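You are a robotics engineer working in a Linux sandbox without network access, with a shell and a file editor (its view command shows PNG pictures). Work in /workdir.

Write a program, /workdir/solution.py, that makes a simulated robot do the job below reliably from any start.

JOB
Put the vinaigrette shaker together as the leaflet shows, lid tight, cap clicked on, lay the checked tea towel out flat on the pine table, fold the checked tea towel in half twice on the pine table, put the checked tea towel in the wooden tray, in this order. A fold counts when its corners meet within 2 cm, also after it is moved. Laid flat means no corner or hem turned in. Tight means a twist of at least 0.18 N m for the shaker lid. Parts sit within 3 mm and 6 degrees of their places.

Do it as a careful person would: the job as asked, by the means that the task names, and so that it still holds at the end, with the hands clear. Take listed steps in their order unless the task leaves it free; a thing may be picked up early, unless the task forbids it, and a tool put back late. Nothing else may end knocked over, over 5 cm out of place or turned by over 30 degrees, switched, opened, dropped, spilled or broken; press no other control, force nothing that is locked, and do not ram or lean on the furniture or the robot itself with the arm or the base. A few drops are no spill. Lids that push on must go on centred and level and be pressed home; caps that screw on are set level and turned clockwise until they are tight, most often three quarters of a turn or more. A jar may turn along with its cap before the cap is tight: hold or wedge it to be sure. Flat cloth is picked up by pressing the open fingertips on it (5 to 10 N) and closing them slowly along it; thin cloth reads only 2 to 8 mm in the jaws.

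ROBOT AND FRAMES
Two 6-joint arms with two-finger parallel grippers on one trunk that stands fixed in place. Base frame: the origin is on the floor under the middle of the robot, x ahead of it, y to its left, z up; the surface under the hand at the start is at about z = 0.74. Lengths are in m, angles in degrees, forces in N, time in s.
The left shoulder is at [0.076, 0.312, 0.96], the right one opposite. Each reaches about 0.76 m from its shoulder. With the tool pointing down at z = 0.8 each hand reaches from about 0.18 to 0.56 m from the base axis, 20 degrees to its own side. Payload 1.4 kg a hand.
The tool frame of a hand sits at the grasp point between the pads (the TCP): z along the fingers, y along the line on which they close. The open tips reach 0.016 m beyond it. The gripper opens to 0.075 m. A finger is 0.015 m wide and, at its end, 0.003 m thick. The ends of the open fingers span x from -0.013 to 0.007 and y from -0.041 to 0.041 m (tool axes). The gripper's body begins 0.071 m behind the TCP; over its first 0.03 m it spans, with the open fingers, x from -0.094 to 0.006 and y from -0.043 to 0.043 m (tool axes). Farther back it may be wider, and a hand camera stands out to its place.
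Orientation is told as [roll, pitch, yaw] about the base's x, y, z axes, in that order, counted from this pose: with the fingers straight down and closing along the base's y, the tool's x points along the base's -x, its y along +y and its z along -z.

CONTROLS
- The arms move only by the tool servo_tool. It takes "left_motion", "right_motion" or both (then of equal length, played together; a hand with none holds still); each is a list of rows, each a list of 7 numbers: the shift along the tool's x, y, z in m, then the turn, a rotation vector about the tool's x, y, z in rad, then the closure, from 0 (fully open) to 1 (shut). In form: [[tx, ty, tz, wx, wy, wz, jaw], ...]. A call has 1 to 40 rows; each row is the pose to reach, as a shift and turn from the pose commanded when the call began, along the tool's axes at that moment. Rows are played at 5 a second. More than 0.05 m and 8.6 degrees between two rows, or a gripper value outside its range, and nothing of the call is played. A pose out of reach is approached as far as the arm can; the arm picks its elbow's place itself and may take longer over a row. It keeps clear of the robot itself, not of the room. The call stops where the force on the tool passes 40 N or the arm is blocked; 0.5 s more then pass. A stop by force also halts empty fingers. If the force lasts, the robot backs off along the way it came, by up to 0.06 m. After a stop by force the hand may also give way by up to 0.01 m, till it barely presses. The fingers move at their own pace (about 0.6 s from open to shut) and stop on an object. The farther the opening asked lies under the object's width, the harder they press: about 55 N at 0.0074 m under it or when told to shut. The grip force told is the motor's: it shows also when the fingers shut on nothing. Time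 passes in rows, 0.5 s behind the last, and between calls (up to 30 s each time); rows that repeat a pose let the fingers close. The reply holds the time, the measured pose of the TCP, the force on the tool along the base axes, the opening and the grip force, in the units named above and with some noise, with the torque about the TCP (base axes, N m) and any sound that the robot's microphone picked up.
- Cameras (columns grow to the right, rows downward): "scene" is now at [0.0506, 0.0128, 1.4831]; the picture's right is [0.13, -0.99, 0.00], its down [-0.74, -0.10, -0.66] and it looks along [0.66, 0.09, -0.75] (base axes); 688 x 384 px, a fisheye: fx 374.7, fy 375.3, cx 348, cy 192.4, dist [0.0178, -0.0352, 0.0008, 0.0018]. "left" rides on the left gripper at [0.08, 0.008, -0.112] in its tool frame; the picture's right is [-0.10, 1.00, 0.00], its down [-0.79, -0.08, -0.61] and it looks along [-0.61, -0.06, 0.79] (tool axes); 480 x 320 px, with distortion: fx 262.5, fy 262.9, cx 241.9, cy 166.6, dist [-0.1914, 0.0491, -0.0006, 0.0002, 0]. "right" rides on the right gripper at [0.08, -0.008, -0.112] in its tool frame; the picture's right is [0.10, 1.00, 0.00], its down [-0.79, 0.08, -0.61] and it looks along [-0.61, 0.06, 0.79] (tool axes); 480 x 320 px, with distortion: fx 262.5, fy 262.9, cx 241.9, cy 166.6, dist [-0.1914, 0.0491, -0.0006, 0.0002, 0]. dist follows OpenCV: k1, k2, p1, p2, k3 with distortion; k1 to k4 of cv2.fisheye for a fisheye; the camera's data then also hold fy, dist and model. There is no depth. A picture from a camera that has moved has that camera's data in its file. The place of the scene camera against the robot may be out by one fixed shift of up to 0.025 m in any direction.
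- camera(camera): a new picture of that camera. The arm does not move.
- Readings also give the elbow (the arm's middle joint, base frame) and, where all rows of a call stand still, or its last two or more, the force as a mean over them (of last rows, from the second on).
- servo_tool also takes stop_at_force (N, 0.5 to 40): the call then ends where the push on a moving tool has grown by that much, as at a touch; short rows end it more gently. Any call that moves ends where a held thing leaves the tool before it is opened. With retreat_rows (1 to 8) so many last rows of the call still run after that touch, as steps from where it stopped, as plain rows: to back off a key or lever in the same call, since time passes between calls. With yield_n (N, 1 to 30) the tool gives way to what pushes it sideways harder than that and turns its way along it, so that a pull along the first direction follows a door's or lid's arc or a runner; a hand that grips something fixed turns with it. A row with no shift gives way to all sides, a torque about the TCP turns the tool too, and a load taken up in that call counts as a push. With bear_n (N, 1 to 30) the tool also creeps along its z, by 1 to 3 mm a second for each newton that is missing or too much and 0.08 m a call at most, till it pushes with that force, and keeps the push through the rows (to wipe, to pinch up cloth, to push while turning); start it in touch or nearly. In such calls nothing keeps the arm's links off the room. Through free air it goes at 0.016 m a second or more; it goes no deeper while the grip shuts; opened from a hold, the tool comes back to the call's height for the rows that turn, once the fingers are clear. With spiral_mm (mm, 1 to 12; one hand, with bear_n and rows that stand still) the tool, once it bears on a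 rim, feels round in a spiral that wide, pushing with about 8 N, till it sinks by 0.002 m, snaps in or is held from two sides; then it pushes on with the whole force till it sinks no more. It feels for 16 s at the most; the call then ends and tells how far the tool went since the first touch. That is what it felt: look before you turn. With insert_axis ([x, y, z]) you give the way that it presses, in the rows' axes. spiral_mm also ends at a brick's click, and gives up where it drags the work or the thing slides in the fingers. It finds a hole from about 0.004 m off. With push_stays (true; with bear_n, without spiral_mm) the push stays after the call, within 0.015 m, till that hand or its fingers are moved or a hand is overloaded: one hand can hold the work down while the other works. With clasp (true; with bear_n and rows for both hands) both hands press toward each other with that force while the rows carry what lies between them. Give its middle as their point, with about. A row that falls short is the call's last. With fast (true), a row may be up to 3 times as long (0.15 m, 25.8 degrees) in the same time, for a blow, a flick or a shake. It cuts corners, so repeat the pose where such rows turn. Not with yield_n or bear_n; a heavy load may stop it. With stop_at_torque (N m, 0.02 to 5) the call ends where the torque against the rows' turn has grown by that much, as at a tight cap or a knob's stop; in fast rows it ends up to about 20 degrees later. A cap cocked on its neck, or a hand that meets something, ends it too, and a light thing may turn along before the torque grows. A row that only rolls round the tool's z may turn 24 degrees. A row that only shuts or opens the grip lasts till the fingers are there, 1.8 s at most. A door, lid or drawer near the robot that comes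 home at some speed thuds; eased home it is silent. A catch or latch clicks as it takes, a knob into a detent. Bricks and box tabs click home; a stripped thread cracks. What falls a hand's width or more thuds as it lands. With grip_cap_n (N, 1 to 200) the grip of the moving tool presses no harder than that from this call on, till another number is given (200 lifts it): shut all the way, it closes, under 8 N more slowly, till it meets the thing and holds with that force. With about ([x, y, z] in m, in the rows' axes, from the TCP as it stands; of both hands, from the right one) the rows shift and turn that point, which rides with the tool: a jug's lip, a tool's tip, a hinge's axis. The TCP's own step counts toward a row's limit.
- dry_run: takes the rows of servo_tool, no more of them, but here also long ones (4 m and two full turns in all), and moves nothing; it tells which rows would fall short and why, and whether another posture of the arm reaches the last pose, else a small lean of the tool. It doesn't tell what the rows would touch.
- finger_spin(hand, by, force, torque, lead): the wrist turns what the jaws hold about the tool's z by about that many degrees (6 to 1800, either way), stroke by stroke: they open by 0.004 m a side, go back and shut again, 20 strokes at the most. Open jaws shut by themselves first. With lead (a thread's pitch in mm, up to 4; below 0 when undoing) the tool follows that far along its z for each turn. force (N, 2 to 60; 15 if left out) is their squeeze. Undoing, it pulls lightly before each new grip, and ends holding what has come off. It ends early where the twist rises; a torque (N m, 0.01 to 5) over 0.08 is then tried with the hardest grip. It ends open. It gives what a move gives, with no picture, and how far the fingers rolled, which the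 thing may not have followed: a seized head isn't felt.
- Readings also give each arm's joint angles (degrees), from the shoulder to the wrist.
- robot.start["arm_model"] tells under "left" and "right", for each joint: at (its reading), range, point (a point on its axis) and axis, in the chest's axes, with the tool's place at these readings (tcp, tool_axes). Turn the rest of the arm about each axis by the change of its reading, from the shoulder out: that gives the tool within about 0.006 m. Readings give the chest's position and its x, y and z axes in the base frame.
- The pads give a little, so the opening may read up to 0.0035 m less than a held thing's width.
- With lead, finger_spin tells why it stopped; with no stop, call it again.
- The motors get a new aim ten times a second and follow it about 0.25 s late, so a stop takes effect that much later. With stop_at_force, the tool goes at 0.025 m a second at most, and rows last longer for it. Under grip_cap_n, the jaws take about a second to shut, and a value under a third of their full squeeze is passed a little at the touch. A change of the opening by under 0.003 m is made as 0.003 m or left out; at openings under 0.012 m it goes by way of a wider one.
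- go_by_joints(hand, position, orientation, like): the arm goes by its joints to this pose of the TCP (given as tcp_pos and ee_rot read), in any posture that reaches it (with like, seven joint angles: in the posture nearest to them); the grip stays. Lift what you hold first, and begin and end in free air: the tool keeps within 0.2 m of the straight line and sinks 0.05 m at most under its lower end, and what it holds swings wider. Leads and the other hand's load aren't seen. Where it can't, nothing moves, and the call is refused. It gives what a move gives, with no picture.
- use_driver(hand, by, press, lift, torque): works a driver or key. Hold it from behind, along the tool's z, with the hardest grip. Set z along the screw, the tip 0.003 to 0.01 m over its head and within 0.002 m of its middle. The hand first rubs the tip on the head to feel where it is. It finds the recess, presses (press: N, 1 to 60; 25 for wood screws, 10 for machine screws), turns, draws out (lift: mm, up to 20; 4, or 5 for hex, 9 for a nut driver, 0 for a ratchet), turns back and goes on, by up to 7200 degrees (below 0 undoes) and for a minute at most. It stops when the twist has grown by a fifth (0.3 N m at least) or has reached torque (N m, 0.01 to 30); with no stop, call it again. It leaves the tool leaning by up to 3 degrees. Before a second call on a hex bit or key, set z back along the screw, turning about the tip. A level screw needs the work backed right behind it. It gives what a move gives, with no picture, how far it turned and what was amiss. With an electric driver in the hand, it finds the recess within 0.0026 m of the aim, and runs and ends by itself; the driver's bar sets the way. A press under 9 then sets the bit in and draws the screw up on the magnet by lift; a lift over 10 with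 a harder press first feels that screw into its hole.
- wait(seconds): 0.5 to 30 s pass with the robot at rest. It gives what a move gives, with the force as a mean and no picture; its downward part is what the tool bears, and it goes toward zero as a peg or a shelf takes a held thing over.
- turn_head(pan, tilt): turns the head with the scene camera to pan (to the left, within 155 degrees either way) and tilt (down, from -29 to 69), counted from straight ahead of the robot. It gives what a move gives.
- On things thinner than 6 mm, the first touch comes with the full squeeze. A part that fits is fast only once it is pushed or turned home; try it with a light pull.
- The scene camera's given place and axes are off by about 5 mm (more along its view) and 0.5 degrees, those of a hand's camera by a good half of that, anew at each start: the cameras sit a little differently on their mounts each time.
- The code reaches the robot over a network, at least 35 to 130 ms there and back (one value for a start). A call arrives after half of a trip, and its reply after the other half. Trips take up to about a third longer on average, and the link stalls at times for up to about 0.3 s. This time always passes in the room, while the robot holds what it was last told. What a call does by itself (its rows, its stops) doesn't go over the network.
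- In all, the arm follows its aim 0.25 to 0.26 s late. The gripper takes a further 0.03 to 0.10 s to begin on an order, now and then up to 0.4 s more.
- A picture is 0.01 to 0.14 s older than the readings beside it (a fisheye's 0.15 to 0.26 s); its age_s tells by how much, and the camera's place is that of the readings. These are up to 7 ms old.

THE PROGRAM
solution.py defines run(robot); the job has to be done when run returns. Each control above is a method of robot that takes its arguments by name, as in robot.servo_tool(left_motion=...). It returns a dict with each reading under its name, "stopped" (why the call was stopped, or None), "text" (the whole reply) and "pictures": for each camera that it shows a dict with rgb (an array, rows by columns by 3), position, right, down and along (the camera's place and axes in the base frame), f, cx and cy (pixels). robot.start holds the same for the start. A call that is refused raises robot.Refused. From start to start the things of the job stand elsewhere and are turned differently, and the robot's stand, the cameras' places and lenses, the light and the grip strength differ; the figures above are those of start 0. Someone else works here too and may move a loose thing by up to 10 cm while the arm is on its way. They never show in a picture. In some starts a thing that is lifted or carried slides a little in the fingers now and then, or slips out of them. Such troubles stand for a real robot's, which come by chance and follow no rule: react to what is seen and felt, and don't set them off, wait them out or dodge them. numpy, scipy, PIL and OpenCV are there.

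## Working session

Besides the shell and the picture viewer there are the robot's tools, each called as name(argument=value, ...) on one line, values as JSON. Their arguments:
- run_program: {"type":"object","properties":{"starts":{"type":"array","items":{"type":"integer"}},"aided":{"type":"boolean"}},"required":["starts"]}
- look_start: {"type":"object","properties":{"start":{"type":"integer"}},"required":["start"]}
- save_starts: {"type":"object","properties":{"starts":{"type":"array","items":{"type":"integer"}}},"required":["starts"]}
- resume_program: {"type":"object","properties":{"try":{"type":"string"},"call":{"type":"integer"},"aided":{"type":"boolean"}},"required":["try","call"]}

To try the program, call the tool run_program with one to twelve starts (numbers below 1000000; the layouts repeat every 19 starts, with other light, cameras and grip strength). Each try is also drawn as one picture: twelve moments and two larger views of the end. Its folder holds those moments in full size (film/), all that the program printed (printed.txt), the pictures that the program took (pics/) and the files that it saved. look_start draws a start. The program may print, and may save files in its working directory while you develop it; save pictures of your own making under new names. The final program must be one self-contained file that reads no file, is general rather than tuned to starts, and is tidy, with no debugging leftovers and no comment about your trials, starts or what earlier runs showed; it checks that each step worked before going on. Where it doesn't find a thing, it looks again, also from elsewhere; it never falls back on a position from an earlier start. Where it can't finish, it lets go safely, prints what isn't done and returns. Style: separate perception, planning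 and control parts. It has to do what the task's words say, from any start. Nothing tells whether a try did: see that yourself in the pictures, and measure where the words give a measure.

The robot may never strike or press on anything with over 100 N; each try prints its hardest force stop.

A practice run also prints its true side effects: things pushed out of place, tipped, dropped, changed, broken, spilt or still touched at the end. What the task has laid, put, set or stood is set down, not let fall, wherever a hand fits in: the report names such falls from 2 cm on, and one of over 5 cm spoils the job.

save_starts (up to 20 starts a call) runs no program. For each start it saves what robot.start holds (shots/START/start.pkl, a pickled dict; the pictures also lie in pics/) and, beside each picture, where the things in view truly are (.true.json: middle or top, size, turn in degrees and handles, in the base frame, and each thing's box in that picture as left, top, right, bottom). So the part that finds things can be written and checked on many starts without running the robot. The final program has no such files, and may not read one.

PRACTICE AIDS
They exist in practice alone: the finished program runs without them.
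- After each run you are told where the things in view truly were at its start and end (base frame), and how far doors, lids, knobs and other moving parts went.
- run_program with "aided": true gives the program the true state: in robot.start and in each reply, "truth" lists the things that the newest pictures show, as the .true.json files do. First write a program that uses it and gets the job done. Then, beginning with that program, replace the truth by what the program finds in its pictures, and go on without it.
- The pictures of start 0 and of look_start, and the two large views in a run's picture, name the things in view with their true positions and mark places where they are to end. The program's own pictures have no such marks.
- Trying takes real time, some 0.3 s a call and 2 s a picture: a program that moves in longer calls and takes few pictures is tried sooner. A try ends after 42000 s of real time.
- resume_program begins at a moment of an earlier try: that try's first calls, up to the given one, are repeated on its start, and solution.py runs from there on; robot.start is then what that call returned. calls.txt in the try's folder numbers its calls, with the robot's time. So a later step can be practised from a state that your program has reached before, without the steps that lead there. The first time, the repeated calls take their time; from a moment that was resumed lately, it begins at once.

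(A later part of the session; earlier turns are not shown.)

```bash
cd /workdir/dev; ./tr.sh 024_start38 35 | cut -c1-200; echo; ./tr.sh 024_start40 95| cut -c1-200; echo; ./tr.sh 024_start48 85| cut -c1-200
```

```text
[37] located bottle 0.473 [0.378 0.211 0.807] 0.0001466 err [-0.5 1.7 0.4] t0/0
[39] last look 0.521 [-1.003 -2.063 0.]
  s: 2.3
[42] gripped 0.0547 [-0.194 2.239 -0.823]
[46] held 0.7631 [-0.287 -0.454 46.235] 0.7737 err [-0.8 1.3 -0.9] t1/0
  s: 0.9
[49] lowered [-0.716 -0.201 -1.801] [0.68 -0.3 6.6]
[57] located bottle 0.7194 [0.391 0.11 0.8] 0.0009938 err [-0.1 0.9 0.3] t0/0
[57] checkpoint stood
[61] located strainer 0.8982 [0.477 0.253 0.754] 22.37 err [-0.9 1.8 0.6] t22/22
[63] last look 0.9094 [-1.122 -2.665 0.]
  s: 0.9 1.9
[67] gripped 0.0478 [-0.358 1.607 -3.319]
[71] held 0.6565 [0.115 0.142 13.618] 2.756 err [-2.8 2.4 2.5] t3/4
[71] target 0.7517 [-0.217 -0.861 0.] err [-0.3 0.1 0.2] t0/0
  s: 1.6 1.6 0.3
[76] lowered [0.084 0.579 8.05] [0.42 -0.9 13.8]
[83] inspected strainer 0.8769 [-1.487 0.192 -0.387] 0.7448 err [-0.6 0.1 -0.1] t1/0
[83] checkpoint strainer
[87] located lid 0.8792 [0.335 0.305 0.766] 0.0001545 err [-2.8 1.3 0.2] t0/0
[89] last look 0.8386 [-1.306 -1.871 0.]
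  s: 1.5
[92] gripped 0.0573 [-0.58 -1.271 0.398]
[96] held 0.8246 [2.153 0.095 -0.405] 1.447 err [-0.9 -3.7 2.8] t1/0
[96] target 0.8222 [-1.031 -3.867 0.] err [-1.6 -3.8 -0.1] t1/0
  s: 1.6 2.8 3.4 4.4 5.2 2.8 1.6
[105] lowered [-3.86 -0.096 6.851] [-0.24 -2.61 31.88]
[107] stroke -15.85 105.5 [-0.42 -0.41 17.45] [-0.13 -0.14 0.03]
[113] last look 0.4636 [-3.947 -1.499 0.]
  s: 4.1 10.7 2.4
[118] gripped 0.0578 [1.784 0.729 0.99]
[121] stroke -0.4985 110.2 [1.9 -0.89 15.65] [0.01 0.19 0.08]
[125] bottle[0.39, 0.115, 0.8]t0y-41 strainer[0.39, 0.116, 0.859]t0y47 lid[0.39, 0.115, 0.864]t0y-15 cap[0.278, 0.16, 0.753]t23y-159
[125] checkpoint lid
[128] last look 0.4325 [3.543 0.085 0.]
  s: 1.4 1.1
[132] gripped 0.0577 [-0.746 0.036 -1.273]
[140] hold [2.883 4.587 13.14] bottle[0.355, 0.216, 0.932]t2y-16 lid[0.356, 0.218, 0.996]t2y10 [0.358 0.219 0.892]
[141] holding 0.0537 [-2.19 -3.13 1.6] [2.92 0.01 -0.02] [0.01 -0.08 -0.05] [0.07 -0.03 0.01]
[141] checkpoint held
[142] turn -93.76 [-1.128 0.679 0.701] [-0.02 -0.04 0.03] [0.07 -0.05 -0.02] [-2.13 1.18 -3.43] [-2.51 -3.45 2.14]
[143] turn -83.88 [-1.145 0.401 0.596] [0. -0.03 0.06] [0.1 0. -0.01] [-2.18 0.79 -2.86] [-1.89 -2.72 1.71]
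[144] turn -73.45 [-1.372 0.529 0.095] [0.03 -0.05 0.03] [0.02 0.01 -0.01] [-3.22 0.29 -3.19] [-0.98 -1.4 2.13]
[145] turn -64.14 [-1.531 0.497 0.39] [-0.06 -0.04 0.07] [0.02 0.01 -0.1] [-2.4 0.59 -3.38] [-1.59 -2.02 2.04]
[146] bottle[0.359, 0.215, 0.933]t3y-18 lid[0.36, 0.218, 0.997]t3y-29
[147] turn -55 [-1.469 0.472 0.471] [-0.09 -0.06 0.07] [0.1 0.12 -0.06] [-3.2 0.98 -3.22] [-0.79 -2.2 1.78]
[148] turn -45.88 [-1.567 0.318 0.555] [-0.13 -0.15 0.07] [0.08 0.07 -0.04] [-2.85 0.53 -2.99] [-1.36 -1.88 1.61]
[149] turn -36.75 [-1.518 0.286 0.438] [-0.24 -0.15 0.05] [0.19 0.18 -0.03] [-2.57 1.18 -2.68] [-1.46 -1.96 1.14]
[150] turn -28.07 [-1.342 0.23 0.522] [-0.27 -0.16 0.07] [0.22 0.19 0.02] [-4.03 0.73 -3.42] [-0.47 -1.51 1.71]
[151] bottle[0.361, 0.215, 0.933]t2y-18 lid[0.362, 0.217, 0.997]t2y-69
[152] turn -19.07 [-1.402 0.261 0.32] [-0.32 -0.18 0.06] [0.27 0.17 -0.02] [-4.15 0.91 -3.25] [-0.13 -1.17 1.75]
[153] turn -10.47 [-1.407 0.141 0.517] [-0.23 -0.06 0.04] [0.2 0.15 -0.03] [-2.41 0.13 -2.53] [-1.36 -1.16 1.37]
[154] turn -1.717 [-1.343 0.347 0.427] [-0.25 -0.07 0.08] [0.19 0.12 -0.05] [-3.7 0.57 -3.02] [-0.56 -0.78 1.22]
[155] turn 7.009 [-1.483 0.017 0.434] [-0.25 0. 0.08] [0.25 0.04 -0.01] [2.34 -1.45 0.33] [-0.66 -1.41 1.44]
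[156] bottle[0.36, 0.215, 0.933]t1y-18 lid[0.361, 0.216, 0.996]t1y-109
[157] turn 15.71 [-1.722 -0.356 0.552] [-0.17 0.09 0.06] [0.17 0.02 -0.01] [1.79 -1.25 0.39] [0.08 -0.52 1.1]
[158] turn 24.24 [-1.805 -0.616 0.78] [-0.18 0.12 0.07] [0.21 -0.01 0.01] [2.78 -1.08 1.45] [-0.19 -1.27 0.71]
[159] turn 33.09 [-1.88 -0.495 0.803] [-0.18 0.06 0.04] [0.11 0.02 0.01] [1.07 -1.41 0.1] [0.24 -1.01 1.25]
[160] turn 42.24 [-2.069 -0.767 0.639] [-0.1 0.02 0.05] [0.03 0.15 -0.01] [1.46 -1.52 0.38] [0.39 -0.63 0.73]
[161] bottle[0.363, 0.214, 0.933]t1y-18 lid[0.362, 0.215, 0.996]t1y-149
[162] turn 51.61 [-2.11 -0.823 0.362] [-0.13 0.08 0.03] [0.06 -0.03 -0.03] [2.13 -1.95 0.69] [-0.22 -0.23 0.32]
[163] turn 60.42 [-2.064 -0.851 0.769] [-0.16 0.02 0.05] [0.1 0.06 -0.05] [2.15 -1.28 0.65] [-0.1 -1.05 1.25]
[164] turn 67.67 [-2.246 -1.128 3.082] [-0.09 0.23 0.49] [-0.03 -0.23 -0.42] [2.58 -2.7 0.94] [-0.55 0. 0.26]
[165] turn 76.24 [-2.753 -1.717 4.006] [-0.03 0.25 0.68] [-0.11 -0.2 -0.66] [2.2 -3.86 0.78] [-0.5 0.81 0.48]
[166] bottle[0.367, 0.212, 0.933]t4y-21 lid[0.365, 0.215, 0.995]t4y179

[96] held 0.8095 [-0.329 0.118 16.986] 1.314 err [-3.2 0.7 0.5] t2/0
[96] target 0.7909 [-1.661 -0.021 0.] err [-3.2 0.6 0.3] t0/0
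  s: 2.0 0.3
[100] lowered [-0.408 0.587 6.053] [0.68 -1.35 13.66]
[107] inspected strainer 0.901 [-0.056 1.035 -0.137] 1.665 err [-2.6 0.6 0.2] t2/0
[107] checkpoint strainer
[111] located lid 0.8604 [0.262 0.347 0.766] 0.0002393 err [-2.1 1.3 0.3] t0/0
[113] last look 0.8205 [-0.579 -1.223 0.]
  s: 1.1
[116] gripped 0.0576 [0.564 1.1 0.375]
[120] held 0.8488 [3.258 0.069 -1.177] 1.499 err [-2.7 -3.9 0.8] t2/1
[120] target 0.7275 [-1.542 -4.59 0.] err [-4.2 -4. 0.2] t2/0
  s: 3.9 4.7 3.5 3.8 2.7 2.7 2.4
[129] lowered [-3.47 -1.53 5.408] [-2.79 -1.62 29.22]
[131] stroke -5.363 102.6 [0.42 -0.73 19.19] [-0.16 0.13 0.14]
[137] last look 0.3082 [0.189 -2.883 0.]
[137] Traceback (most recent call last):
File "solution.py", line 1805, in debug_run
try: body(robot)
~~~~^^^^^^^
File "solution.py", line 1823, in body
job.start_lid(); job.shot(); trace(truths(),level=0); checkpoint('lid',rig,(layout,job.parts))
~~~~~~~~~~~~~^^
File "solution.py", line 1729, in start_lid
self.grasp(LID, self.lid_grasp(-STROKE))
~~~~~~~~~~^^^^^^^^^^^^^^^^^^^^^^^^^^^^^^
File "solution.py", line 1565, in grasp
raise Trouble(f"the {kind.name} is no longer where it was")
<run_path>.Trouble: the lid is no longer where it was


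[87] located lid 0.8911 [0.249 0.281 0.766] 6.984e-05 err [-2.2 0.8 -0.2] t0/0
[89] last look 0.9419 [-2.414 -0.577 0.]
  s: 0.7
[92] gripped 0.0575 [0.032 0.442 -0.394]
[96] held 0.7763 [1.64 0.059 -0.446] 1.906 err [0.8 -3.7 -1.2] t1/0
[96] target 0.8619 [-0.778 -5.192 0.] err [0.2 -4.4 -0.8] t1/0
  s: 0.9 1.6 2.3 1.2 1.7 1.2
[104] lowered [-0.931 4.719 -8.751] [-1.03 -0.26 22.08]
[106] stroke -0.5292 107.8 [1.76 -0.26 16.66] [-0.02 0.24 0.04]
[112] last look 0.5417 [3.42 -0.611 0.]
  s: 5.2 5.2 1.7
[117] gripped 0.058 [1.061 1.476 -0.025]
[120] stroke -2.589 114.2 [1.14 -1.16 15.56] [-0.13 0.04 0.1]
[124] bottle[0.432, 0.117, 0.8]t0y-138 strainer[0.432, 0.117, 0.859]t0y2 lid[0.432, 0.117, 0.864]t0y125 cap[0.321, 0.061, 0.748]t0y-24
[124] checkpoint lid
[127] last look 0.4608 [2.393 -0.285 0.]
  s: 0.8
[130] gripped 0.0578 [0.855 0.771 0.328]
[132] Traceback (most recent call last):
File "solution.py", line 1805, in debug_run
try: body(robot)
~~~~^^^^^^^
File "solution.py", line 1824, in body
job.tighten_lid(); checkpoint('held',rig,(layout,job.parts,job.held))
~~~~~~~~~~~~~~~^^
File "solution.py", line 1743, in tighten_lid
rig.travel(left, high)
~~~~~~~~~~^^^^^^^^^^^^
File "solution.py", line 1463, in travel
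self.follow({arm: [overhead(arm, pose, height), pose]}, **options)
~~~~~~~~^^^^^^^^^^^^^^^^^^^
File "solution.py", line 1033, in overhead
raised = Pose(at_height(pose.p, max(pose.p[2], height)), pose.R)
^^^^^^
AttributeError: 'NoneType' object has no attribute 'p'
```

View /workdir/runs/024_start38/film.png

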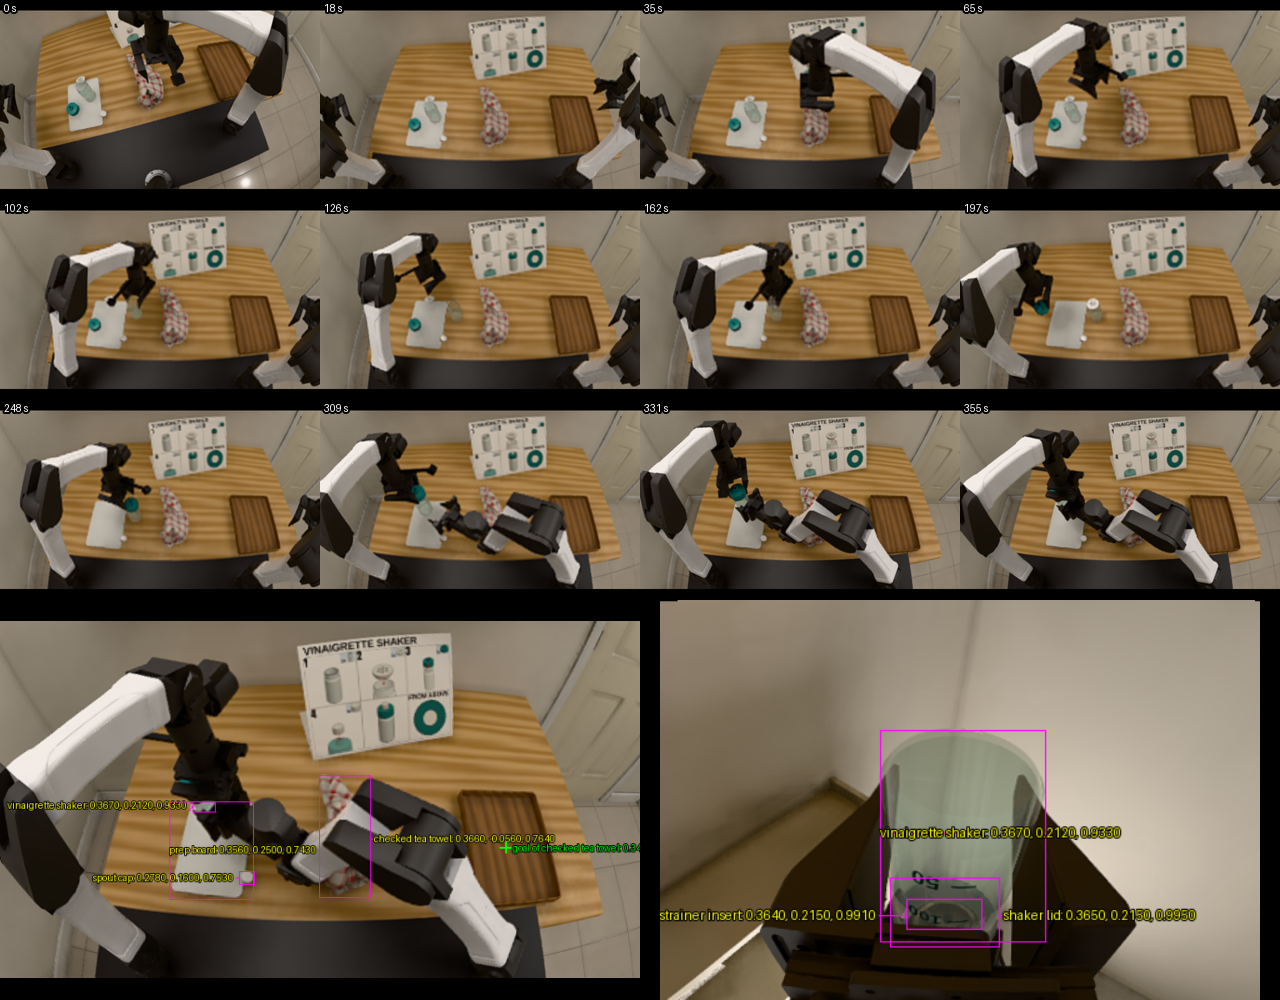

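```bash
cd /workdir/dev; cat > q5.py <<'E'
from env import *
import sys
L=load_log(sys.argv[1]); a,b=int(sys.argv[2]),int(sys.argv[3])
ch=Chain(1)
def q_of(r):
    axes = Rotation.from_euler("xyz", r["left_ee_rot"], degrees=True).as_matrix()
    return ch.inverse(Pose(vec(r["left_tcp_pos"]), axes @ FINGERS_DOWN))
st=L['calls']
for i in range(a-1,b):
    n,ar,r=st[i]
    if n!='servo_tool': print(i+1,n); continue
    print(i+1,len(ar['left_motion']),q_of(r).round(2),r['left_tcp_pos'],r['left_force'],r.get('left_mean force'))
E
python3 q5.py 024_start40 119 131; echo;python3 q5.py 024_start38 95 119
```

```text
119 14 [ -31.17   12.26  102.06   64.15    0.52 -101.66] [0.3288, 0.0888, 0.9314] [-0.3, 0.6, 0.9] [-0.22, 0.47, 0.53]
120 camera
121 8 [ -32.31   15.91  108.16   54.15    1.64 -102.96] [0.3323, 0.0827, 0.8853] [0.0, 0.4, 5.7] [0.9, 0.69, 5.1]
122 11 [ -32.72   16.17  108.01   55.63    0.96 -102.42] [0.3245, 0.0823, 0.8846] [-2.5, 0.1, 8.4] [-1.7, -0.63, 7.78]
123 11 [ -32.52   16.28  107.85   55.03    0.81 -102.71] [0.328, 0.081, 0.8849] [-2.2, -2.3, 9.6] [-1.37, -1.43, 8.93]
124 11 [ -32.58   16.25  108.02   54.8     0.83 -103.07] [0.3281, 0.0807, 0.8844] [-2.8, -1.9, 10.3] [-1.41, -1.95, 10.18]
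125 12 [ -32.53   16.05  108.43   54.42    1.06 -102.51] [0.3278, 0.0819, 0.8836] [-0.2, -1.9, 10.4] [-0.99, -1.96, 10.49]
126 12 [ -32.55   16.03  108.53   54.34    1.07 -102.73] [0.3277, 0.0819, 0.8833] [-1.2, -1.4, 11.3] [-1.87, -1.2, 10.97]
127 12 [ -32.54   16.34  108.09   54.72    1.22 -102.82] [0.3285, 0.082, 0.8833] [-2.0, -2.0, 10.2] [-1.64, -1.39, 10.28]
128 5 [ -32.47   16.34  108.57   53.93    0.77 -102.36] [0.3282, 0.081, 0.8817] [-0.8, -0.3, 18.1] None
129 6 [ -32.5    17.29  109.35   53.23    0.84 -102.  ] [0.3254, 0.0828, 0.8731] [-2.2, -0.7, 29.0] [-2.79, -1.62, 29.22]
130 40 [-46.1   16.17 112.18  47.93  -1.71 101.91] [0.3285, 0.0759, 0.8682] [-1.1, -1.9, 19.4] None
131 1 [-46.09  16.09 112.26  47.83  -1.68 102.62] [0.3289, 0.0755, 0.8684] [0.1, -0.1, 18.8] [0.42, -0.73, 19.19]

95 18 [ -24.35   20.33   91.91   64.82    0.03 -100.36] [0.3897, 0.1034, 0.9308] [-0.2, -0.1, 0.2] [-0.23, 0.34, 0.92]
96 camera
97 8 [ -25.07   22.63   97.98   56.29    0.82 -101.14] [0.391, 0.1001, 0.8905] [-1.1, -0.1, 4.9] [0.05, 0.21, 4.67]
98 11 [ -25.11   22.6    98.27   56.28    0.54 -100.79] [0.3889, 0.0999, 0.8895] [-0.1, -2.0, 9.1] [-0.11, -1.64, 9.04]
99 11 [ -25.26   22.61   98.37   55.87    0.54 -101.54] [0.39, 0.0984, 0.8892] [-0.1, -1.7, 10.8] [-0.33, -1.37, 11.36]
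100 12 [ -25.17   22.66   98.21   55.28    0.69 -101.65] [0.3935, 0.0979, 0.8897] [-0.1, -0.8, 11.5] [-0.49, -0.96, 11.32]
101 12 [ -25.1    22.74   98.18   55.16    0.27 -101.31] [0.3935, 0.097, 0.8897] [0.4, -1.6, 11.6] [0.09, -2.04, 10.95]
102 12 [ -25.18   22.74   98.02   55.66    1.53 -101.3 ] [0.3937, 0.1004, 0.8893] [-0.7, -1.2, 12.6] [0.13, -1.84, 12.44]
103 12 [ -25.22   22.67   98.2    55.82    1.27 -101.27] [0.3918, 0.1001, 0.8891] [-0.2, -2.0, 11.4] [-0.27, -2.35, 12.01]
104 5 [ -25.03   22.77   98.3    55.37    0.59 -101.01] [0.3925, 0.099, 0.8886] [-0.5, -1.4, 18.3] None
105 6 [ -25.04   23.34   99.83   54.51    0.66 -101.02] [0.3874, 0.1015, 0.8783] [1.7, -3.1, 33.1] [-0.24, -2.61, 31.88]
106 40 [-36.97  23.48 103.77  50.62   0.56 105.26] [0.3877, 0.1085, 0.8623] [-0.2, -0.9, 17.6] None
107 1 [-36.96  23.55 103.67  50.75   0.58 105.46] [0.3878, 0.1085, 0.8623] [-0.4, -0.3, 17.9] [-0.42, -0.41, 17.45]
108 5 [-36.79  23.32 103.78  50.56   1.33 105.47] [0.3901, 0.1109, 0.8639] [-2.0, -1.1, 12.4] [-2.27, -1.84, 12.12]
109 5 [-36.23  24.7  105.32  48.65   2.95 105.42] [0.3916, 0.1202, 0.8507] [-0.2, 0.0, 0.7] [-0.29, -0.93, 4.38]
110 7 [-37.29  20.71  97.36  60.67   3.18 104.86] [0.3891, 0.1144, 0.9072] [0.5, 0.0, -2.4] [-0.13, 0.48, -1.89]
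111 40 [-22.26  22.47  97.79  57.14   1.24 -95.21] [0.3943, 0.1197, 0.8915] [-0.3, -0.2, 0.7] None
112 2 [-22.26  22.49  97.71  57.     1.27 -95.3 ] [0.3953, 0.1194, 0.8918] [0.1, 0.2, 0.7] [0.03, -0.47, 1.12]
113 camera
114 6 [-23.27  24.13 103.07  49.82   1.32 -96.01] [0.3901, 0.1146, 0.8599] [-0.3, 0.1, 1.7] [0.27, 0.15, 1.13]
115 12 [-22.76  23.85 102.21  51.46   2.45 -95.46] [0.3914, 0.1212, 0.8641] [-0.8, -0.3, 1.3] [-0.8, -0.16, 0.77]
116 12 [-22.95  23.32 101.62  51.5   -0.46 -95.59] [0.3913, 0.1107, 0.8721] [-0.2, 0.1, 1.2] [0.01, -0.38, 1.48]
117 5 [-23.03  24.03 102.25  50.49  -0.19 -95.55] [0.3908, 0.1112, 0.865] [0.6, 0.1, 1.6] [0.04, 0.0, 1.13]
118 8 [-22.99  24.02 102.31  50.44  -0.19 -95.51] [0.3908, 0.1115, 0.8648] [-0.2, -0.8, 4.8] [-0.28, -0.23, 3.23]
119 6 [-23.18  24.33 102.83  50.24   0.05 -95.48] [0.3879, 0.1121, 0.8605] [0.5, 0.1, 20.8] [1.12, 0.24, 21.14]
```

```bash
cd /workdir/dev; cat > /tmp/e.py <<'E'
import sys; sys.path.insert(0,'/workdir/dev')
from ed import *
sub('24_parts.py','''CAP = Kind("cap",''','''LID_SEAT = 0.103
SHAKER = Kind("shaker", BOTTLE.rings[:2] + tuple((r, h + LID_SEAT) for r, h in LID.rings),
              tuple((cue, tuple((r, h + LID_SEAT) for r, h in rings)) for cue, rings in LID.contours), 0.5)
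CAP = Kind("cap",''')
sub('24_parts.py','''def lid_scores(shots):
    teal = agreed(shots, "teal", TABLE + 0.02, lambda shot, z: shot.level(shot.images["teal"], z))
    yield blurred(teal, 14), TABLE + 0.024, UP
''','''def teal_disc(shots, z):
    return blurred(agreed(shots, "teal", z, lambda shot, z: shot.level(shot.images["teal"], z)), 14)


def lid_scores(shots):
    yield teal_disc(shots, TABLE + 0.02), TABLE + 0.024, UP


def shaker_scores(shots):
    yield teal_disc(shots, TABLE + LID_SEAT + 0.02), TABLE + 0.003 + SHAKER.height / 2, UP
''')
sub('24_parts.py','SCORES = {LID: lid_scores, STRAINER','SCORES = {SHAKER: shaker_scores, LID: lid_scores, STRAINER')
sub('40_control.py','elif free and hold and first + 40 >= count and not arm.load.any():','elif free and hold and first + 40 >= count and not arm.load.any() and norm(arm.force) < 4:')
sub('30_planning.py','LID: Grasp(0.02, 45), CAP: Grasp(0.02, 40)}','LID: Grasp(0.02, 45), CAP: Grasp(0.02, 40),\n          SHAKER: Grasp(LID_SEAT + 0.02, 45)}')
sub('30_planning.py','MEETING = vec(0.36, 0.22, 0.97)','MEETING = vec(0.36, 0.22, 0.99)')
cut('30_planning.py','def bottle_hold',None,'''def screwing_grasp(arm, point):
    """The pose at a point from which the wrist has its whole stroke to turn clockwise."""
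    return reaching(arm, point, arm.outward(point) + STROKE)


def screwing(arm, centre, angle):
    """The poses that turn what the tool holds clockwise about an upright, as far as the arm can."""
    poses = []
    for turned in np.linspace(0, angle, math.ceil(abs(angle) / 5) + 1)[1:]:
        pose = arm.target.turned(rotation(-UP * turned), centre).raised(-THREAD_PITCH * max(turned, 0) / 360)
        if arm.margin(pose) < 3:
            break
        poses.append(pose)
    return poses


def bottle_hold(arm, shaker):
    """The level pose in which this arm holds the bottle that hangs from its lid."""
    point = shaker.at(0.025)
    return Pose(point, tool_axes(arm.outward(point), 90))
''')
open('/workdir/dev/src/52_shaker.py','w').write('''

def holds(arm, kind):
    return 1.6 * kind.radius - 0.003 < arm.opening < 2 * kind.radius + 0.004


class PartHandler:
    """Finds, carries and sets down the shaker's parts with the left hand."""

    def __init__(self, rig, layout, views):
        self.rig, self.arm, self.layout = rig, rig.left, layout
        self.parts = find_parts((BOTTLE, STRAINER, LID, CAP), views, layout)
        self.held = None

    def room(self, *without):
        return Room(self.layout, [part for kind, part in self.parts.items() if kind not in without])

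    def shot(self):
        return Cues(self.rig.look(self.arm), self.layout)

    def shots_of(self, part):
        shots = []
        for pose in close_viewpoints(self.arm, part, self.room()):
            self.rig.travel(self.arm, pose, hold=3, gap=WIDEST)
            shots.append(self.shot())
        return shots

    def search(self, kind):
        """Looks for a part all over the table, then from other places."""
        views = []
        for wide in (False, True):
            for pose in search_viewpoints(self.arm, self.layout.board, wide):
                self.rig.travel(self.arm, pose, hold=3)
                views.append(self.rig.look(self.arm))
            park(self.rig, self.arm)
            views.append(self.rig.look())
            others = [part for part in self.parts.values() if part.pose.p[2] < TABLE + 0.05]
            found = find_parts([kind], views, self.layout, others)
            if found:
                return found[kind]
        raise Trouble(f"the {kind.name} is not to be found")

    def locate(self, kind):
        """Measures a loose part from close by, and searches for it if it is not where it was."""
        for _ in range(3):
            part = self.parts.pop(kind, None) or self.search(kind)
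            part, support = fit_either_way(part, self.shots_of(part), self.layout.board)
            trace("located", kind.name, support, part.middle, part.tilt, verdict(part))  #DBG
            if support > kind.doubt:
                self.parts[kind] = part
                return part
        raise Trouble(f"the {kind.name} cannot be made out")

    def grasp(self, kind, pose):
        """Takes hold of a part with the tool at this pose, after a last look at it."""
        rig, arm, part = self.rig, self.arm, self.parts[kind]
        if pose is None:
            raise Trouble(f"there is no way to take the {kind.name}")
        rig.travel(arm, pose.raised(0.04), hold=3, gap=gap_for(kind))
        spread = vec(4, 4, 4 if part.tilt > 60 else 2 if kind is SHAKER else 0.5, 1, 1)
        seen, support = fit_part(part, [self.shot()], spread, (8, 5, 3, 2))
        shift = at_height(seen.middle - part.middle, 0)
        trace("last look", support, (seen.middle - part.middle) * 1000)  #DBG
        if support < 0.7 * kind.doubt or norm(shift) > 0.01:
            raise Trouble(f"the {kind.name} is no longer where it was")
        pose = pose.shifted(shift)
        rig.straight({arm: pose.raised(0.006)}, pace=0.012)
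        rig.settle({arm: pose.raised(0.006)}, within=0.0025)
        rig.straight({arm: pose}, least=3)
        grip = arm.pose.inverse().then(part.pose.shifted(shift))
        rig.grip([arm], 0, hold=7, grip_cap_n=GRASPS[kind].force)
        trace("gripped", arm.opening, (arm.pose.p - pose.p) * 1000)  #DBG
        if not holds(arm, kind):
            self.let_go(kind)
            raise Trouble(f"the {kind.name} is not in the fingers as it should be")
        self.held = Part(kind, centred(grip, kind))
        del self.parts[kind]

    def pick(self, kind, pose):
        self.grasp(kind, pose)
        self.rig.straight({self.arm: self.arm.target.raised(0.04)}, pace=0.012)

    def in_hand(self, hand=None):
        return Part(self.held.kind, (hand or self.arm.pose).then(self.held.pose))

    def measure_held(self, shot):
        """Brings the place of the held part in the fingers up to date."""
        part = self.in_hand(shot.view.hand)
        seen, support = fit_held(part, shot)
        trace("held", support, shot.view.hand.to_local(seen.middle) * 1000, angle_between(seen.axis, part.axis), verdict(seen))  #DBG
        if support > 0.7 * part.kind.doubt:
            self.held = Part(part.kind, shot.view.hand.inverse().then(seen.pose))

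    def carry(self, goal, target=None, roll=None):
        """Brings the held part over its goal, which lies on the part `target` if one is given.

        Looks at both there and returns the tool's pose that sets it down.
        """
        kind, room = self.held.kind, self.room(BOTTLE, STRAINER, SHAKER) if target else self.room()
        for rise in (0.06 if target else 0.03, None):
            pose = plan_placing(self.arm, self.held.pose, goal, room, roll)
            if pose is None:
                raise Trouble(f"there is no way to set the {kind.name} down")
            if rise is None:
                return pose
            roll = self.arm.joints_for(pose)[5]
            self.rig.travel(self.arm, overhead(self.arm, pose, pose.p[2] + rise), hold=3)
            shot = self.shot()
            self.measure_held(shot)
            if target:
                shot.hide(self.in_hand(shot.view.hand))
                seen, support = fit_part(target, [shot], vec(3, 3, 0.3, 0.1, 0.1), (8, 5, 3, 2))
                shift = at_height(seen.middle - target.middle, 0)
                trace("target", support, shift * 1000, verdict(seen))  #DBG
                if support < 0.6 * target.kind.doubt or norm(shift) > 0.01:
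                    raise Trouble(f"the {target.kind.name} is no longer where it was")
                goal = Part(kind, goal.pose.shifted(shift))

    def lower(self, pose, force, above=0.012):
        """Sets the held part down and presses it. Returns how far above its goal it has stayed."""
        rig, arm = self.rig, self.arm
        rig.straight({arm: pose.raised(above)}, pace=0.012)
        rig.settle({arm: pose.raised(above)})
        rig.straight({arm: pose}, pace=0.004, free=False, hold=0)
        rig.follow({arm: [pose]}, push=-UP * force, least=4)
        trace("lowered", (arm.pose.p - pose.p) * 1000, arm.force)  #DBG
        return arm.pose.p[2] - pose.p[2]

    def let_go(self, kind):
        rig, arm = self.rig, self.arm
        if self.held:
            self.parts[kind], self.held = self.in_hand(), None
        rig.relax(arm)
        rig.grip([arm], gap_for(kind), rows=3)
        rig.straight({arm: leant_into_reach(arm, arm.target.backed(0.03).raised(0.015), 1) or arm.target}, pace=0.012)

    def put(self, goal):
        """Sets the held part down on the table or the board."""
        self.lower(self.carry(goal), 4)
        self.let_go(goal.kind)
        self.parts[goal.kind] = goal


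class ShakerJob(PartHandler):
    """Assembles the shaker; the right hand holds the bottle for the last twist."""

    SEATS = {STRAINER: 0.112, LID: 0.109, CAP: LID_SEAT + 0.026}
    TIGHT = 0.28

    def steps(self):
        return [("stand the bottle up", self.stand_bottle), ("put the strainer in", self.insert_strainer),
                ("put the lid on", self.start_lid), ("tighten the lid", self.tighten_lid),
                ("click the cap on", self.fit_cap)]

    def free_hands(self):
        """Sets down whatever is held, so that a step can be begun again."""
        rig, arm = self.rig, self.arm
        if rig.right.gap < WIDEST:
            self.release_bottle()
        if self.held and holds(arm, self.held.kind):
            rig.travel(arm, overhead(arm, arm.target))
            self.put(standing(self.held.kind, plan_site(arm, self.room(), self.in_hand())))
        self.held = None
        rig.grip([arm], WIDEST)
        rig.travel(arm, parking(arm))

    def stand_bottle(self):
        bottle = self.locate(BOTTLE)
        room = self.room(BOTTLE)
        site = plan_site(self.arm, room, bottle)
        if bottle.tilt > 60 and plan_raising(self.arm, bottle, site, room) is None:
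            grasp, pose = plan_relaying(self.arm, bottle, site, room) or (None, None)
            self.pick(BOTTLE, grasp)
            self.rig.travel(self.arm, pose.raised(0.03))
            self.lower(pose, 4)
            self.let_go(BOTTLE)
            bottle = self.locate(BOTTLE)
        if bottle.tilt > 5 or norm(bottle.pose.p - site) > 0.02:
            self.pick(BOTTLE, plan_raising(self.arm, bottle, site, room) if bottle.tilt > 60
                      else plan_grasp(self.arm, bottle, room))
            self.put(standing(BOTTLE, site))

    def base(self):
        """The bottle, or the shaker once it has its lid, freshly measured."""
        base = self.locate(SHAKER if self.lid_on else BOTTLE)
        if base.tilt > 5:
            raise Trouble(f"the {base.kind.name} does not stand")
        return base

    def seat(self, kind, base):
        return standing(kind, base.at(self.SEATS[kind]))

    def bring(self, seat, target, roll=None):
        """Fetches a part and returns the tool's pose that seats it, with the part held over that."""
        part = self.locate(seat.kind)
        self.pick(seat.kind, plan_grasp(self.arm, part, self.room(seat.kind)))
        return self.carry(seat, target, roll)

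    def inspect(self, seat):
        """The part that was fitted to this seat, with how far it lies off: sideways and upward."""
        self.parts.pop(seat.kind, None)
        part, support = fit_part(seat, self.shots_of(seat), vec(6, 6, 5, 10, 10))
        offset = part.middle - seat.middle
        trace("inspected", seat.kind.name, support, offset * 1000, part.tilt, verdict(part))  #DBG
        if support < 0.85 * seat.kind.doubt:
            raise Trouble(f"the {seat.kind.name} is not on the shaker")
        self.parts[seat.kind] = part
        return part, norm(offset[:2]), offset[2]

    def press(self, part, force, gap):
        """Presses a fitted part with the fingertips, one of them on its higher side."""
        arm = self.arm
        out = arm.outward(part.top)
        yaw = out + wrap(bearing(part.axis) + 90 - out, 180) * (part.tilt > 3)
        pose = reaching(arm, part.top, yaw).backed(0.016)
        self.rig.travel(arm, pose.raised(0.025), gap=gap, grip_cap_n=10)
        self.lower(pose, force)
        self.rig.relax(arm)
        self.rig.straight({arm: pose.raised(0.03)}, pace=0.012)

    def press_home(self, seat, forces, gap):
        for force in (*forces, None):
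            part, aside, above = self.inspect(seat)
            if aside < 0.004 and above < 0.0018 and part.tilt < 5:
                return
            if force is None or aside > 0.01:
                raise Trouble(f"the {seat.kind.name} does not go home")
            self.press(part, force, gap)

    def insert_strainer(self):
        bottle = self.base()
        seat = self.seat(STRAINER, bottle)
        self.lower(self.bring(seat, bottle), 5, above=0.017)
        self.let_go(STRAINER)
        self.press_home(seat, (14, 20, 25), 0.026)

    def run_down(self):
        """One stroke of the held lid, pressed so that the bottle does not turn along."""
        rig, arm = self.rig, self.arm
        rig.follow({arm: [arm.target]}, push=-UP * 18, least=4)
        z0 = arm.pose.p[2]  #DBG
        rig.follow({arm: screwing(arm, self.in_hand(arm.target).middle, 2 * STROKE) or [arm.target]}, push=-UP * 18)
        trace("stroke", (arm.pose.p[2] - z0) * 1000, arm.q[5], arm.force, arm.torque)  #DBG
        self.let_go(self.held.kind)

    def start_lid(self):
        bottle = self.base()
        seat = self.seat(LID, bottle)
        if self.lower(self.bring(seat, self.seat(STRAINER, bottle), -STROKE), 6, above=0.024) > 0.005:
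            raise Trouble("the lid has caught on the rim")
        self.run_down()
        lid, aside, above = self.inspect(seat)
        if above > 0.003 or lid.tilt > 6:
            raise Trouble("the lid sits cocked")
        self.lid_on = True
        self.parts = {kind: part for kind, part in self.parts.items() if kind is CAP}
        self.parts[SHAKER] = standing(SHAKER, at_height(lid.pose.p, bottle.pose.p[2]))

    def take_by_lid(self):
        point = self.base().at(GRASPS[SHAKER].height + 0.002)
        self.grasp(SHAKER, screwing_grasp(self.arm, point))

    def tighten_lid(self):
        """Runs the lid down, then lifts the shaker to where the right hand can hold the bottle."""
        rig, left, right = self.rig, self.rig.left, self.rig.right
        self.take_by_lid()
        self.run_down()
        self.take_by_lid()
        rig.straight({left: left.target.raised(0.04)}, pace=0.012)
        rig.travel(left, screwing_grasp(left, MEETING))
        hold = bottle_hold(right, self.in_hand())
        rig.follow({right: [hold.backed(0.07).raised(0.06), hold.backed(0.07)]}, gap=WIDEST)
        rig.straight({right: hold}, pace=0.015)
        rig.grip([right], 0, hold=7, grip_cap_n=40)
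        trace("holding", right.opening, right.force, left.force, left.torque, right.torque)  #DBG
        if not holds(right, BOTTLE):
            raise Trouble("the right hand has not got hold of the bottle")
        tight = any(self.twist(regrip) for regrip in (False, True, True))
        self.release_bottle()
        self.put(standing(SHAKER, plan_stand(left, self.room())))
        if not tight:
            raise Trouble("the lid does not come tight")

    def twist(self, regrip):
        """Turns the lid in small steps against the right hand. Tells whether both felt it come tight."""
        rig, left, right = self.rig, self.rig.left, self.rig.right
        if regrip:
            rig.grip([left], WIDEST, rows=2)
            rig.follow({left: screwing(left, self.in_hand(left.target).middle, -STROKE - left.q[5])})
            rig.grip([left], 0, hold=7)
        idle = np.array([left.torque[2], -right.torque[2]])
        while poses := screwing(left, self.in_hand(left.target).middle, 5):
            rig.follow({left: poses}, free=False)
            twist = np.array([left.torque[2], -right.torque[2]]) - idle
            trace("twist", left.q[5], twist, level=1 if twist.max() > 0.15 else 2)  #DBG
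            if twist.min() > self.TIGHT:
                rig.follow({left: screwing(left, self.in_hand(left.target).middle, -4)}, free=False)
                return True
        return False

    def release_bottle(self):
        rig, right = self.rig, self.rig.right
        rig.grip([right], WIDEST, rows=3)
        rig.straight({right: right.target.backed(0.07)}, pace=0.015)
        rig.follow({right: [right.target.raised(0.06), parking(right)]})

    def fit_cap(self):
        shaker = self.base()
        seat = self.seat(CAP, shaker)
        pose = self.bring(seat, shaker)
        if self.lower(pose, 6, above=0.018) > 0.009:
            raise Trouble("the cap has caught on the spout")
        for force in (14, 22, 30):
            self.rig.follow({self.arm: [pose]}, push=-UP * force, least=3)
            trace("cap", (self.arm.pose.p - pose.p) * 1000, self.arm.force)  #DBG
        self.let_go(CAP)
        self.press_home(seat, (30, 34), 0.0)
''')
sub('52_shaker.py','''    TIGHT = 0.28
''','''    TIGHT = 0.28
    lid_on = False
''')
sub('40_control.py','''        """Goes up, over everything at this height, and down to a pose."""
''','''        """Goes up, over everything at this height, and down to a pose; short ways stay as low as their ends."""
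        if norm((pose.p - arm.target.p)[:2]) < 0.02:
            height = max(pose.p[2], arm.target.p[2])
''')
E
python3 /tmp/e.py
sed -i "s/TNAMES = {'bottle'/TNAMES = {'shaker': 'shaker lid', 'bottle'/; s/((part.middle - t\['centre'\])/(((part.at(0.122) if part.kind is SHAKER else part.middle) - t['centre'])/; s/for k in (BOTTLE, STRAINER, LID, CAP)}/for k in (BOTTLE, STRAINER, LID, CAP, SHAKER)}/; s/for n in names or TNAMES if/for n in names or list(TNAMES)[1:] if/" dbg.py
sed -i "s/if level == 0: print(s)/if level == 0: print(s)\n    if level == 2 and a[0] != 'settle': LOG['lines'].pop()/" dbg.py
cat > x10.py <<'E'
def body(robot):
    rig=Rig(robot); layout,views=calibrate(rig); job=ShakerJob(rig,layout,views)
    checkpoint('cal',rig,(layout,job.parts))
    for k,(name,step) in enumerate(job.steps()):
        for tries in range(3):
            try: step(); break
            except Trouble as t:
                trace('TROUBLE',name,t,level=0); job.free_hands()
        else: return
        trace(truths()); checkpoint(f's{k}',rig,(layout,job.parts,job.lid_on))
    park(rig); rig.look(); trace(truths(),level=0); checkpoint('done',rig,(layout,job.parts))
E
python3 build.py x10.py
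```

```text
(no output)
```

run_program(starts=[38,40,44,48], aided=true)

```text
start 38: the program ran to its end; ended at 925 s after 435 calls; force stops 0; side effects: none; picture: runs/025_start38/film.png
truly, at the start (base frame, m): vinaigrette shaker middle [0.379, 0.209, 0.807], turned 16.0 degrees; strainer insert middle [0.478, 0.251, 0.754], turned 120.0 degrees; shaker lid middle [0.338, 0.304, 0.766], turned -9.0 degrees; spout cap middle [0.278, 0.161, 0.753], turned -159.0 degrees; checked tea towel middle [0.366, -0.056, 0.764], its own corners [[0.399, -0.111, 0.741], [0.241, -0.029, 0.741], [0.31, -0.112, 0.751], [0.552, -0.01, 0.741]], 16% lying open; pine table top [0.535, -0.1, 0.74], turned -90.0 degrees; linen tray top [0.347, -0.467, 0.745], turned -91.0 degrees; prep board middle [0.356, 0.25, 0.743], turned -92.0 degrees
truly, at the end (base frame, m): vinaigrette shaker middle [0.396, 0.378, 0.8], turned 67.0 degrees; shaker lid middle [0.396, 0.378, 0.862], turned -49.0 degrees; spout cap middle [0.402, 0.381, 0.884], turned -59.0 degrees; checked tea towel middle [0.366, -0.056, 0.764], its own corners [[0.399, -0.111, 0.741], [0.241, -0.029, 0.741], [0.31, -0.112, 0.751], [0.552, -0.01, 0.741]], 16% lying open; pine table top [0.535, -0.1, 0.74], turned -90.0 degrees; linen tray top [0.347, -0.467, 0.745], turned -91.0 degrees; wooden tray middle [0.347, -0.467, 0.755], turned -91.0 degrees; prep board middle [0.356, 0.25, 0.743], turned -92.0 degrees
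[128] TROUBLE put the lid on the bottle cannot be made out
[172] TROUBLE put the lid on the bottle cannot be made out
[331] TROUBLE click the cap on the cap is not on the shaker
[381] TROUBLE click the cap on the cap cannot be made out
[432] TROUBLE click the cap on the cap cannot be made out
real 826 calls 435

start 40: the program ran to its end; ended at 482 s after 225 calls; force stops 0; side effects: none; picture: runs/025_start40/film.png
truly, at the start (base frame, m): vinaigrette shaker middle [0.562, 0.237, 0.768], turned 83.0 degrees; strainer insert middle [0.364, 0.342, 0.754], turned 13.0 degrees; shaker lid middle [0.264, 0.346, 0.766], turned -23.0 degrees; spout cap middle [0.333, 0.216, 0.755], turned -74.0 degrees; checked tea towel middle [0.435, -0.066, 0.766], its own corners [[0.465, -0.124, 0.741], [0.314, -0.036, 0.741], [0.35, -0.122, 0.741], [0.614, -0.011, 0.741]], 16% lying open; pine table top [0.535, -0.05, 0.74], turned -90.0 degrees; linen tray top [0.325, -0.364, 0.745], turned -98.0 degrees; prep board middle [0.36, 0.299, 0.743], turned -93.0 degrees; wooden tray middle [0.325, -0.364, 0.755], turned -98.0 degrees
truly, at the end (base frame, m): vinaigrette shaker middle [0.325, 0.091, 0.8], turned -19.0 degrees; strainer insert middle [0.325, 0.092, 0.859], turned -28.0 degrees; shaker lid middle [0.264, 0.346, 0.766], turned -23.0 degrees; spout cap middle [0.333, 0.216, 0.755], turned -74.0 degrees; checked tea towel middle [0.435, -0.066, 0.766], its own corners [[0.465, -0.124, 0.741], [0.314, -0.036, 0.741], [0.35, -0.122, 0.741], [0.614, -0.011, 0.741]], 16% lying open; pine table top [0.535, -0.05, 0.74], turned -90.0 degrees; linen tray top [0.325, -0.364, 0.745], turned -98.0 degrees; wooden tray middle [0.325, -0.364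, 0.755], turned -98.0 degrees; prep board middle [0.36, 0.299, 0.743], turned -93.0 degrees
[135] TROUBLE put the lid on the bottle cannot be made out
[179] TROUBLE put the lid on the bottle cannot be made out
[223] TROUBLE put the lid on the bottle cannot be made out
real 399 calls 225

start 44: the program ran to its end; ended at 602 s after 263 calls; force stops 0; side effects: none; picture: runs/025_start44/film.png
truly, at the start (base frame, m): vinaigrette shaker middle [0.508, 0.12, 0.767], turned 39.0 degrees; strainer insert middle [0.455, 0.32, 0.754], turned -33.0 degrees; shaker lid middle [0.29, 0.324, 0.766], turned -97.0 degrees; spout cap middle [0.221, 0.067, 0.748], turned 73.0 degrees; checked tea towel middle [0.349, -0.117, 0.767], its own corners [[0.371, -0.176, 0.741], [0.233, -0.066, 0.741], [0.272, -0.164, 0.75], [0.537, -0.09, 0.741]], 16% lying open; pine table top [0.535, -0.1, 0.74], turned -90.0 degrees; linen tray top [0.353, -0.488, 0.745], turned -108.0 degrees; prep board middle [0.346, 0.282, 0.743], turned -97.0 degrees
truly, at the end (base frame, m): vinaigrette shaker middle [0.356, 0.138, 0.8], turned 76.0 degrees; strainer insert middle [0.355, 0.138, 0.859], turned -62.0 degrees; shaker lid middle [0.29, 0.324, 0.766], turned -97.0 degrees; spout cap middle [0.221, 0.067, 0.748], turned 73.0 degrees; checked tea towel middle [0.349, -0.117, 0.767], its own corners [[0.371, -0.176, 0.741], [0.233, -0.066, 0.741], [0.272, -0.164, 0.75], [0.537, -0.09, 0.741]], 16% lying open; pine table top [0.535, -0.1, 0.74], turned -90.0 degrees; linen tray top [0.353, -0.488, 0.745], turned -108.0 degrees; wooden tray middle [0.353, -0.488, 0.755], turned -108.0 degrees; prep board middle [0.346, 0.282, 0.743], turned -97.0 degrees
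[43] TROUBLE stand the bottle up stopped in row 7 (left hand): the held thing left the tool; the commanded pose is now the measured one
[173] TROUBLE put the lid on the bottle cannot be made out
[217] TROUBLE put the lid on the bottle cannot be made out
[261] TROUBLE put the lid on the bottle cannot be made out
real 502 calls 263

start 48: the program ran to its end; ended at 440 s after 203 calls; force stops 0; side effects: none; picture: runs/025_start48/film.png
truly, at the start (base frame, m): vinaigrette shaker middle [0.458, 0.108, 0.8], turned -180.0 degrees; strainer insert middle [0.391, 0.342, 0.752], turned 60.0 degrees; shaker lid middle [0.251, 0.28, 0.766], turned 120.0 degrees; spout cap middle [0.321, 0.061, 0.748], turned -24.0 degrees; checked tea towel middle [0.406, -0.083, 0.765], its own corners [[0.442, -0.136, 0.741], [0.28, -0.06, 0.742], [0.319, -0.151, 0.741], [0.585, -0.033, 0.741]], 16% lying open; pine table top [0.535, -0.1, 0.74], turned -90.0 degrees; linen tray top [0.348, -0.493, 0.745], turned -86.0 degrees; prep board middle [0.355, 0.25, 0.743], turned -90.0 degrees; wooden tray middle [0.348, -0.493, 0.755], turned -86.0 degrees
truly, at the end (base frame, m): vinaigrette shaker middle [0.429, 0.118, 0.8], turned -131.0 degrees; strainer insert middle [0.429, 0.117, 0.859], turned -108.0 degrees; shaker lid middle [0.251, 0.28, 0.766], turned 120.0 degrees; spout cap middle [0.321, 0.061, 0.748], turned -24.0 degrees; checked tea towel middle [0.406, -0.083, 0.765], its own corners [[0.442, -0.136, 0.741], [0.28, -0.06, 0.742], [0.319, -0.151, 0.741], [0.585, -0.033, 0.741]], 16% lying open; pine table top [0.535, -0.1, 0.74], turned -90.0 degrees; linen tray top [0.348, -0.493, 0.745], turned -86.0 degrees; wooden tray middle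 [0.348, -0.493, 0.755], turned -86.0 degrees; prep board middle [0.355, 0.25, 0.743], turned -90.0 degrees
[113] TROUBLE put the lid on the bottle cannot be made out
[157] TROUBLE put the lid on the bottle cannot be made out
[201] TROUBLE put the lid on the bottle cannot be made out
real 354 calls 203
```

```bash
cd /workdir/dev; ./tr.sh 025_start38 172 335| cut -c1-200; cat > v1.py <<'E'
from env import *
import sys
L=load_log(sys.argv[1]); calls=[int(c) for c in sys.argv[2].split(',')]
vs=[v for v in L['views'] if calls[0]<=v.call<=calls[1]]
print([v.call for v in vs])
show([v.rgb for v in vs[-12:]],int(sys.argv[3]) if len(sys.argv)>3 else 3,float(sys.argv[4]) if len(sys.argv)>4 else 1.0)
E
python3 v1.py 025_start38 300,332
```

```text
[172] located bottle 0.2994 [0.401 0.117 0.801] 0.0008049 err [0.1 -1.3 0.5] t0/0
[172] TROUBLE put the lid on the bottle cannot be made out
[184] find bottle 0.6327 0.4047 [0.401 0.116 0.8] 0.0008077
[184] find bottle 0.4823 0.2362 [0.413 0.088 0.771] 95.25
[184] find bottle 0.4586 0.3334 [0.399 0.129 0.804] 10.99
[188] located bottle 0.2804 [0.401 0.118 0.8] 0.0006879 err [-0.3 -0.3 0.4] t0/0
[198] find bottle 0.633 0.4199 [0.402 0.118 0.8] 0.0007209
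[198] find bottle 0.484 0.2243 [0.419 0.091 0.767] 91.24
[198] find bottle 0.4685 0.3225 [0.412 0.125 0.805] 14.07
[202] located bottle 0.3018 [0.401 0.117 0.801] 0.0008188 err [-0.1 -1.2 0.5] t0/0
[206] located lid 0.8947 [0.335 0.306 0.766] 0.0001877 err [-2.9 2.3 0.2] t0/0
[208] last look 0.8409 [-1.428 -1.864 0.353]
  s: 2.3
[211] gripped 0.0573 [0.351 1.604 0.056]
[215] held 0.824 [2.261 0.167 -0.283] 1.665 err [-0.2 -4.2 2.2] t2/1
[215] target 0.731 [-1.711 -2.424 0.] err [-0.8 -3.6 0.5] t0/0
  s: 2.8 0.8
[219] lowered [-1.512 1.771 0.493] [-0.04 -0.19 10.36]
[221] stroke -0.1518 92.29 [1.94 -0.4 17.89] [-0.12 0.15 0.07]
[229] inspected lid 0.9152 [-0.33 5.397 -1.669] 1.071 err [0.5 2.2 0.9] t1/0
[229] bottle[0.4, 0.12, 0.8]t0y-1 strainer[0.4, 0.12, 0.859]t0y91 lid[0.4, 0.12, 0.866]t0y-139 cap[0.278, 0.16, 0.753]t23y-158
[229] checkpoint s2
[233] located shaker 0.7751 [0.401 0.121 0.811] 0.0003616 err [0.9 0.6 -3.2] t0/0
[235] last look 0.8585 [-0.954 -1.053 2.874]
  s: 0.7
[238] gripped 0.0575 [0.808 -0.49 0.711]
[240] stroke 0.5076 100.7 [1.83 -1.65 17.99] [0.06 0.37 0.04]
[248] located shaker 0.8334 [0.401 0.122 0.811] 0.0003225 err [0.8 2.4 -1.4] t0/0
[250] last look 0.8824 [-0.753 -2.934 0.984]
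  s: 1.5
[253] gripped 0.0578 [0.96 -0.135 0.173]
[259] holding 0.0543 [-1.84 -2.79 1.5] [2.51 -0.55 -0.06] [-0.07 -0.03 0.02] [0.15 -0.04 0.]
[285] twist 23.06 [0.16 0.15]
[286] twist 26.14 [0.37 0.31]
[292] held 0.803 [5.598 0.195 51.988] 2.006 err [-3.6 2.3 1.] t3/1
  s: 1.0 0.5
[296] lowered [-0.926 0.136 0.441] [0.92 0.03 7.74]
[299] bottle[0.396, 0.378, 0.8]t0y68 strainer[0.396, 0.378, 0.859]t0y160 lid[0.396, 0.378, 0.862]t0y-47 cap[0.278, 0.16, 0.753]t23y-158
[299] checkpoint s3
[304] located shaker 0.9144 [0.395 0.38 0.811] 0.0002258 err [-0.9 2.5 0.1] t0/0
[308] located cap 0.983 [0.276 0.162 0.753] 23.01 err [-1.7 1.7 0.1] t23/23
[310] last look 0.872 [-1.676 0.26 0.241]
  s: 1.1
[313] gripped 0.0257 [-0.968 1.616 -2.219]
[317] held 0.9007 [3.071 0.163 17.533] 6.499 err [-2.9 1.3 -10.8] t6/1
[317] target 0.8802 [0.206 -0.145 0.] err [-0.7 2.3 0.] t0/0
  s: 0.6
[320] lowered [2.741 0.476 -0.573] [-0.05 -0.29 7.77]
[321] cap [2.128 -0.024 -3.687] [1.63 0.46 14.83]
[322] cap [6.304 1.64 -9.409] [2.21 0.06 20.09]
[323] cap [3.803 0.564 -15.285] [1.48 0.54 26.98]
[331] inspected cap 0.4823 [5.594 1.56 4.612] 19.77 err [-1.4 1. -1.8] t20/35
[331] TROUBLE click the cap on the cap is not on the shaker
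[302, 304, 306, 308, 310, 317, 329, 331]
```

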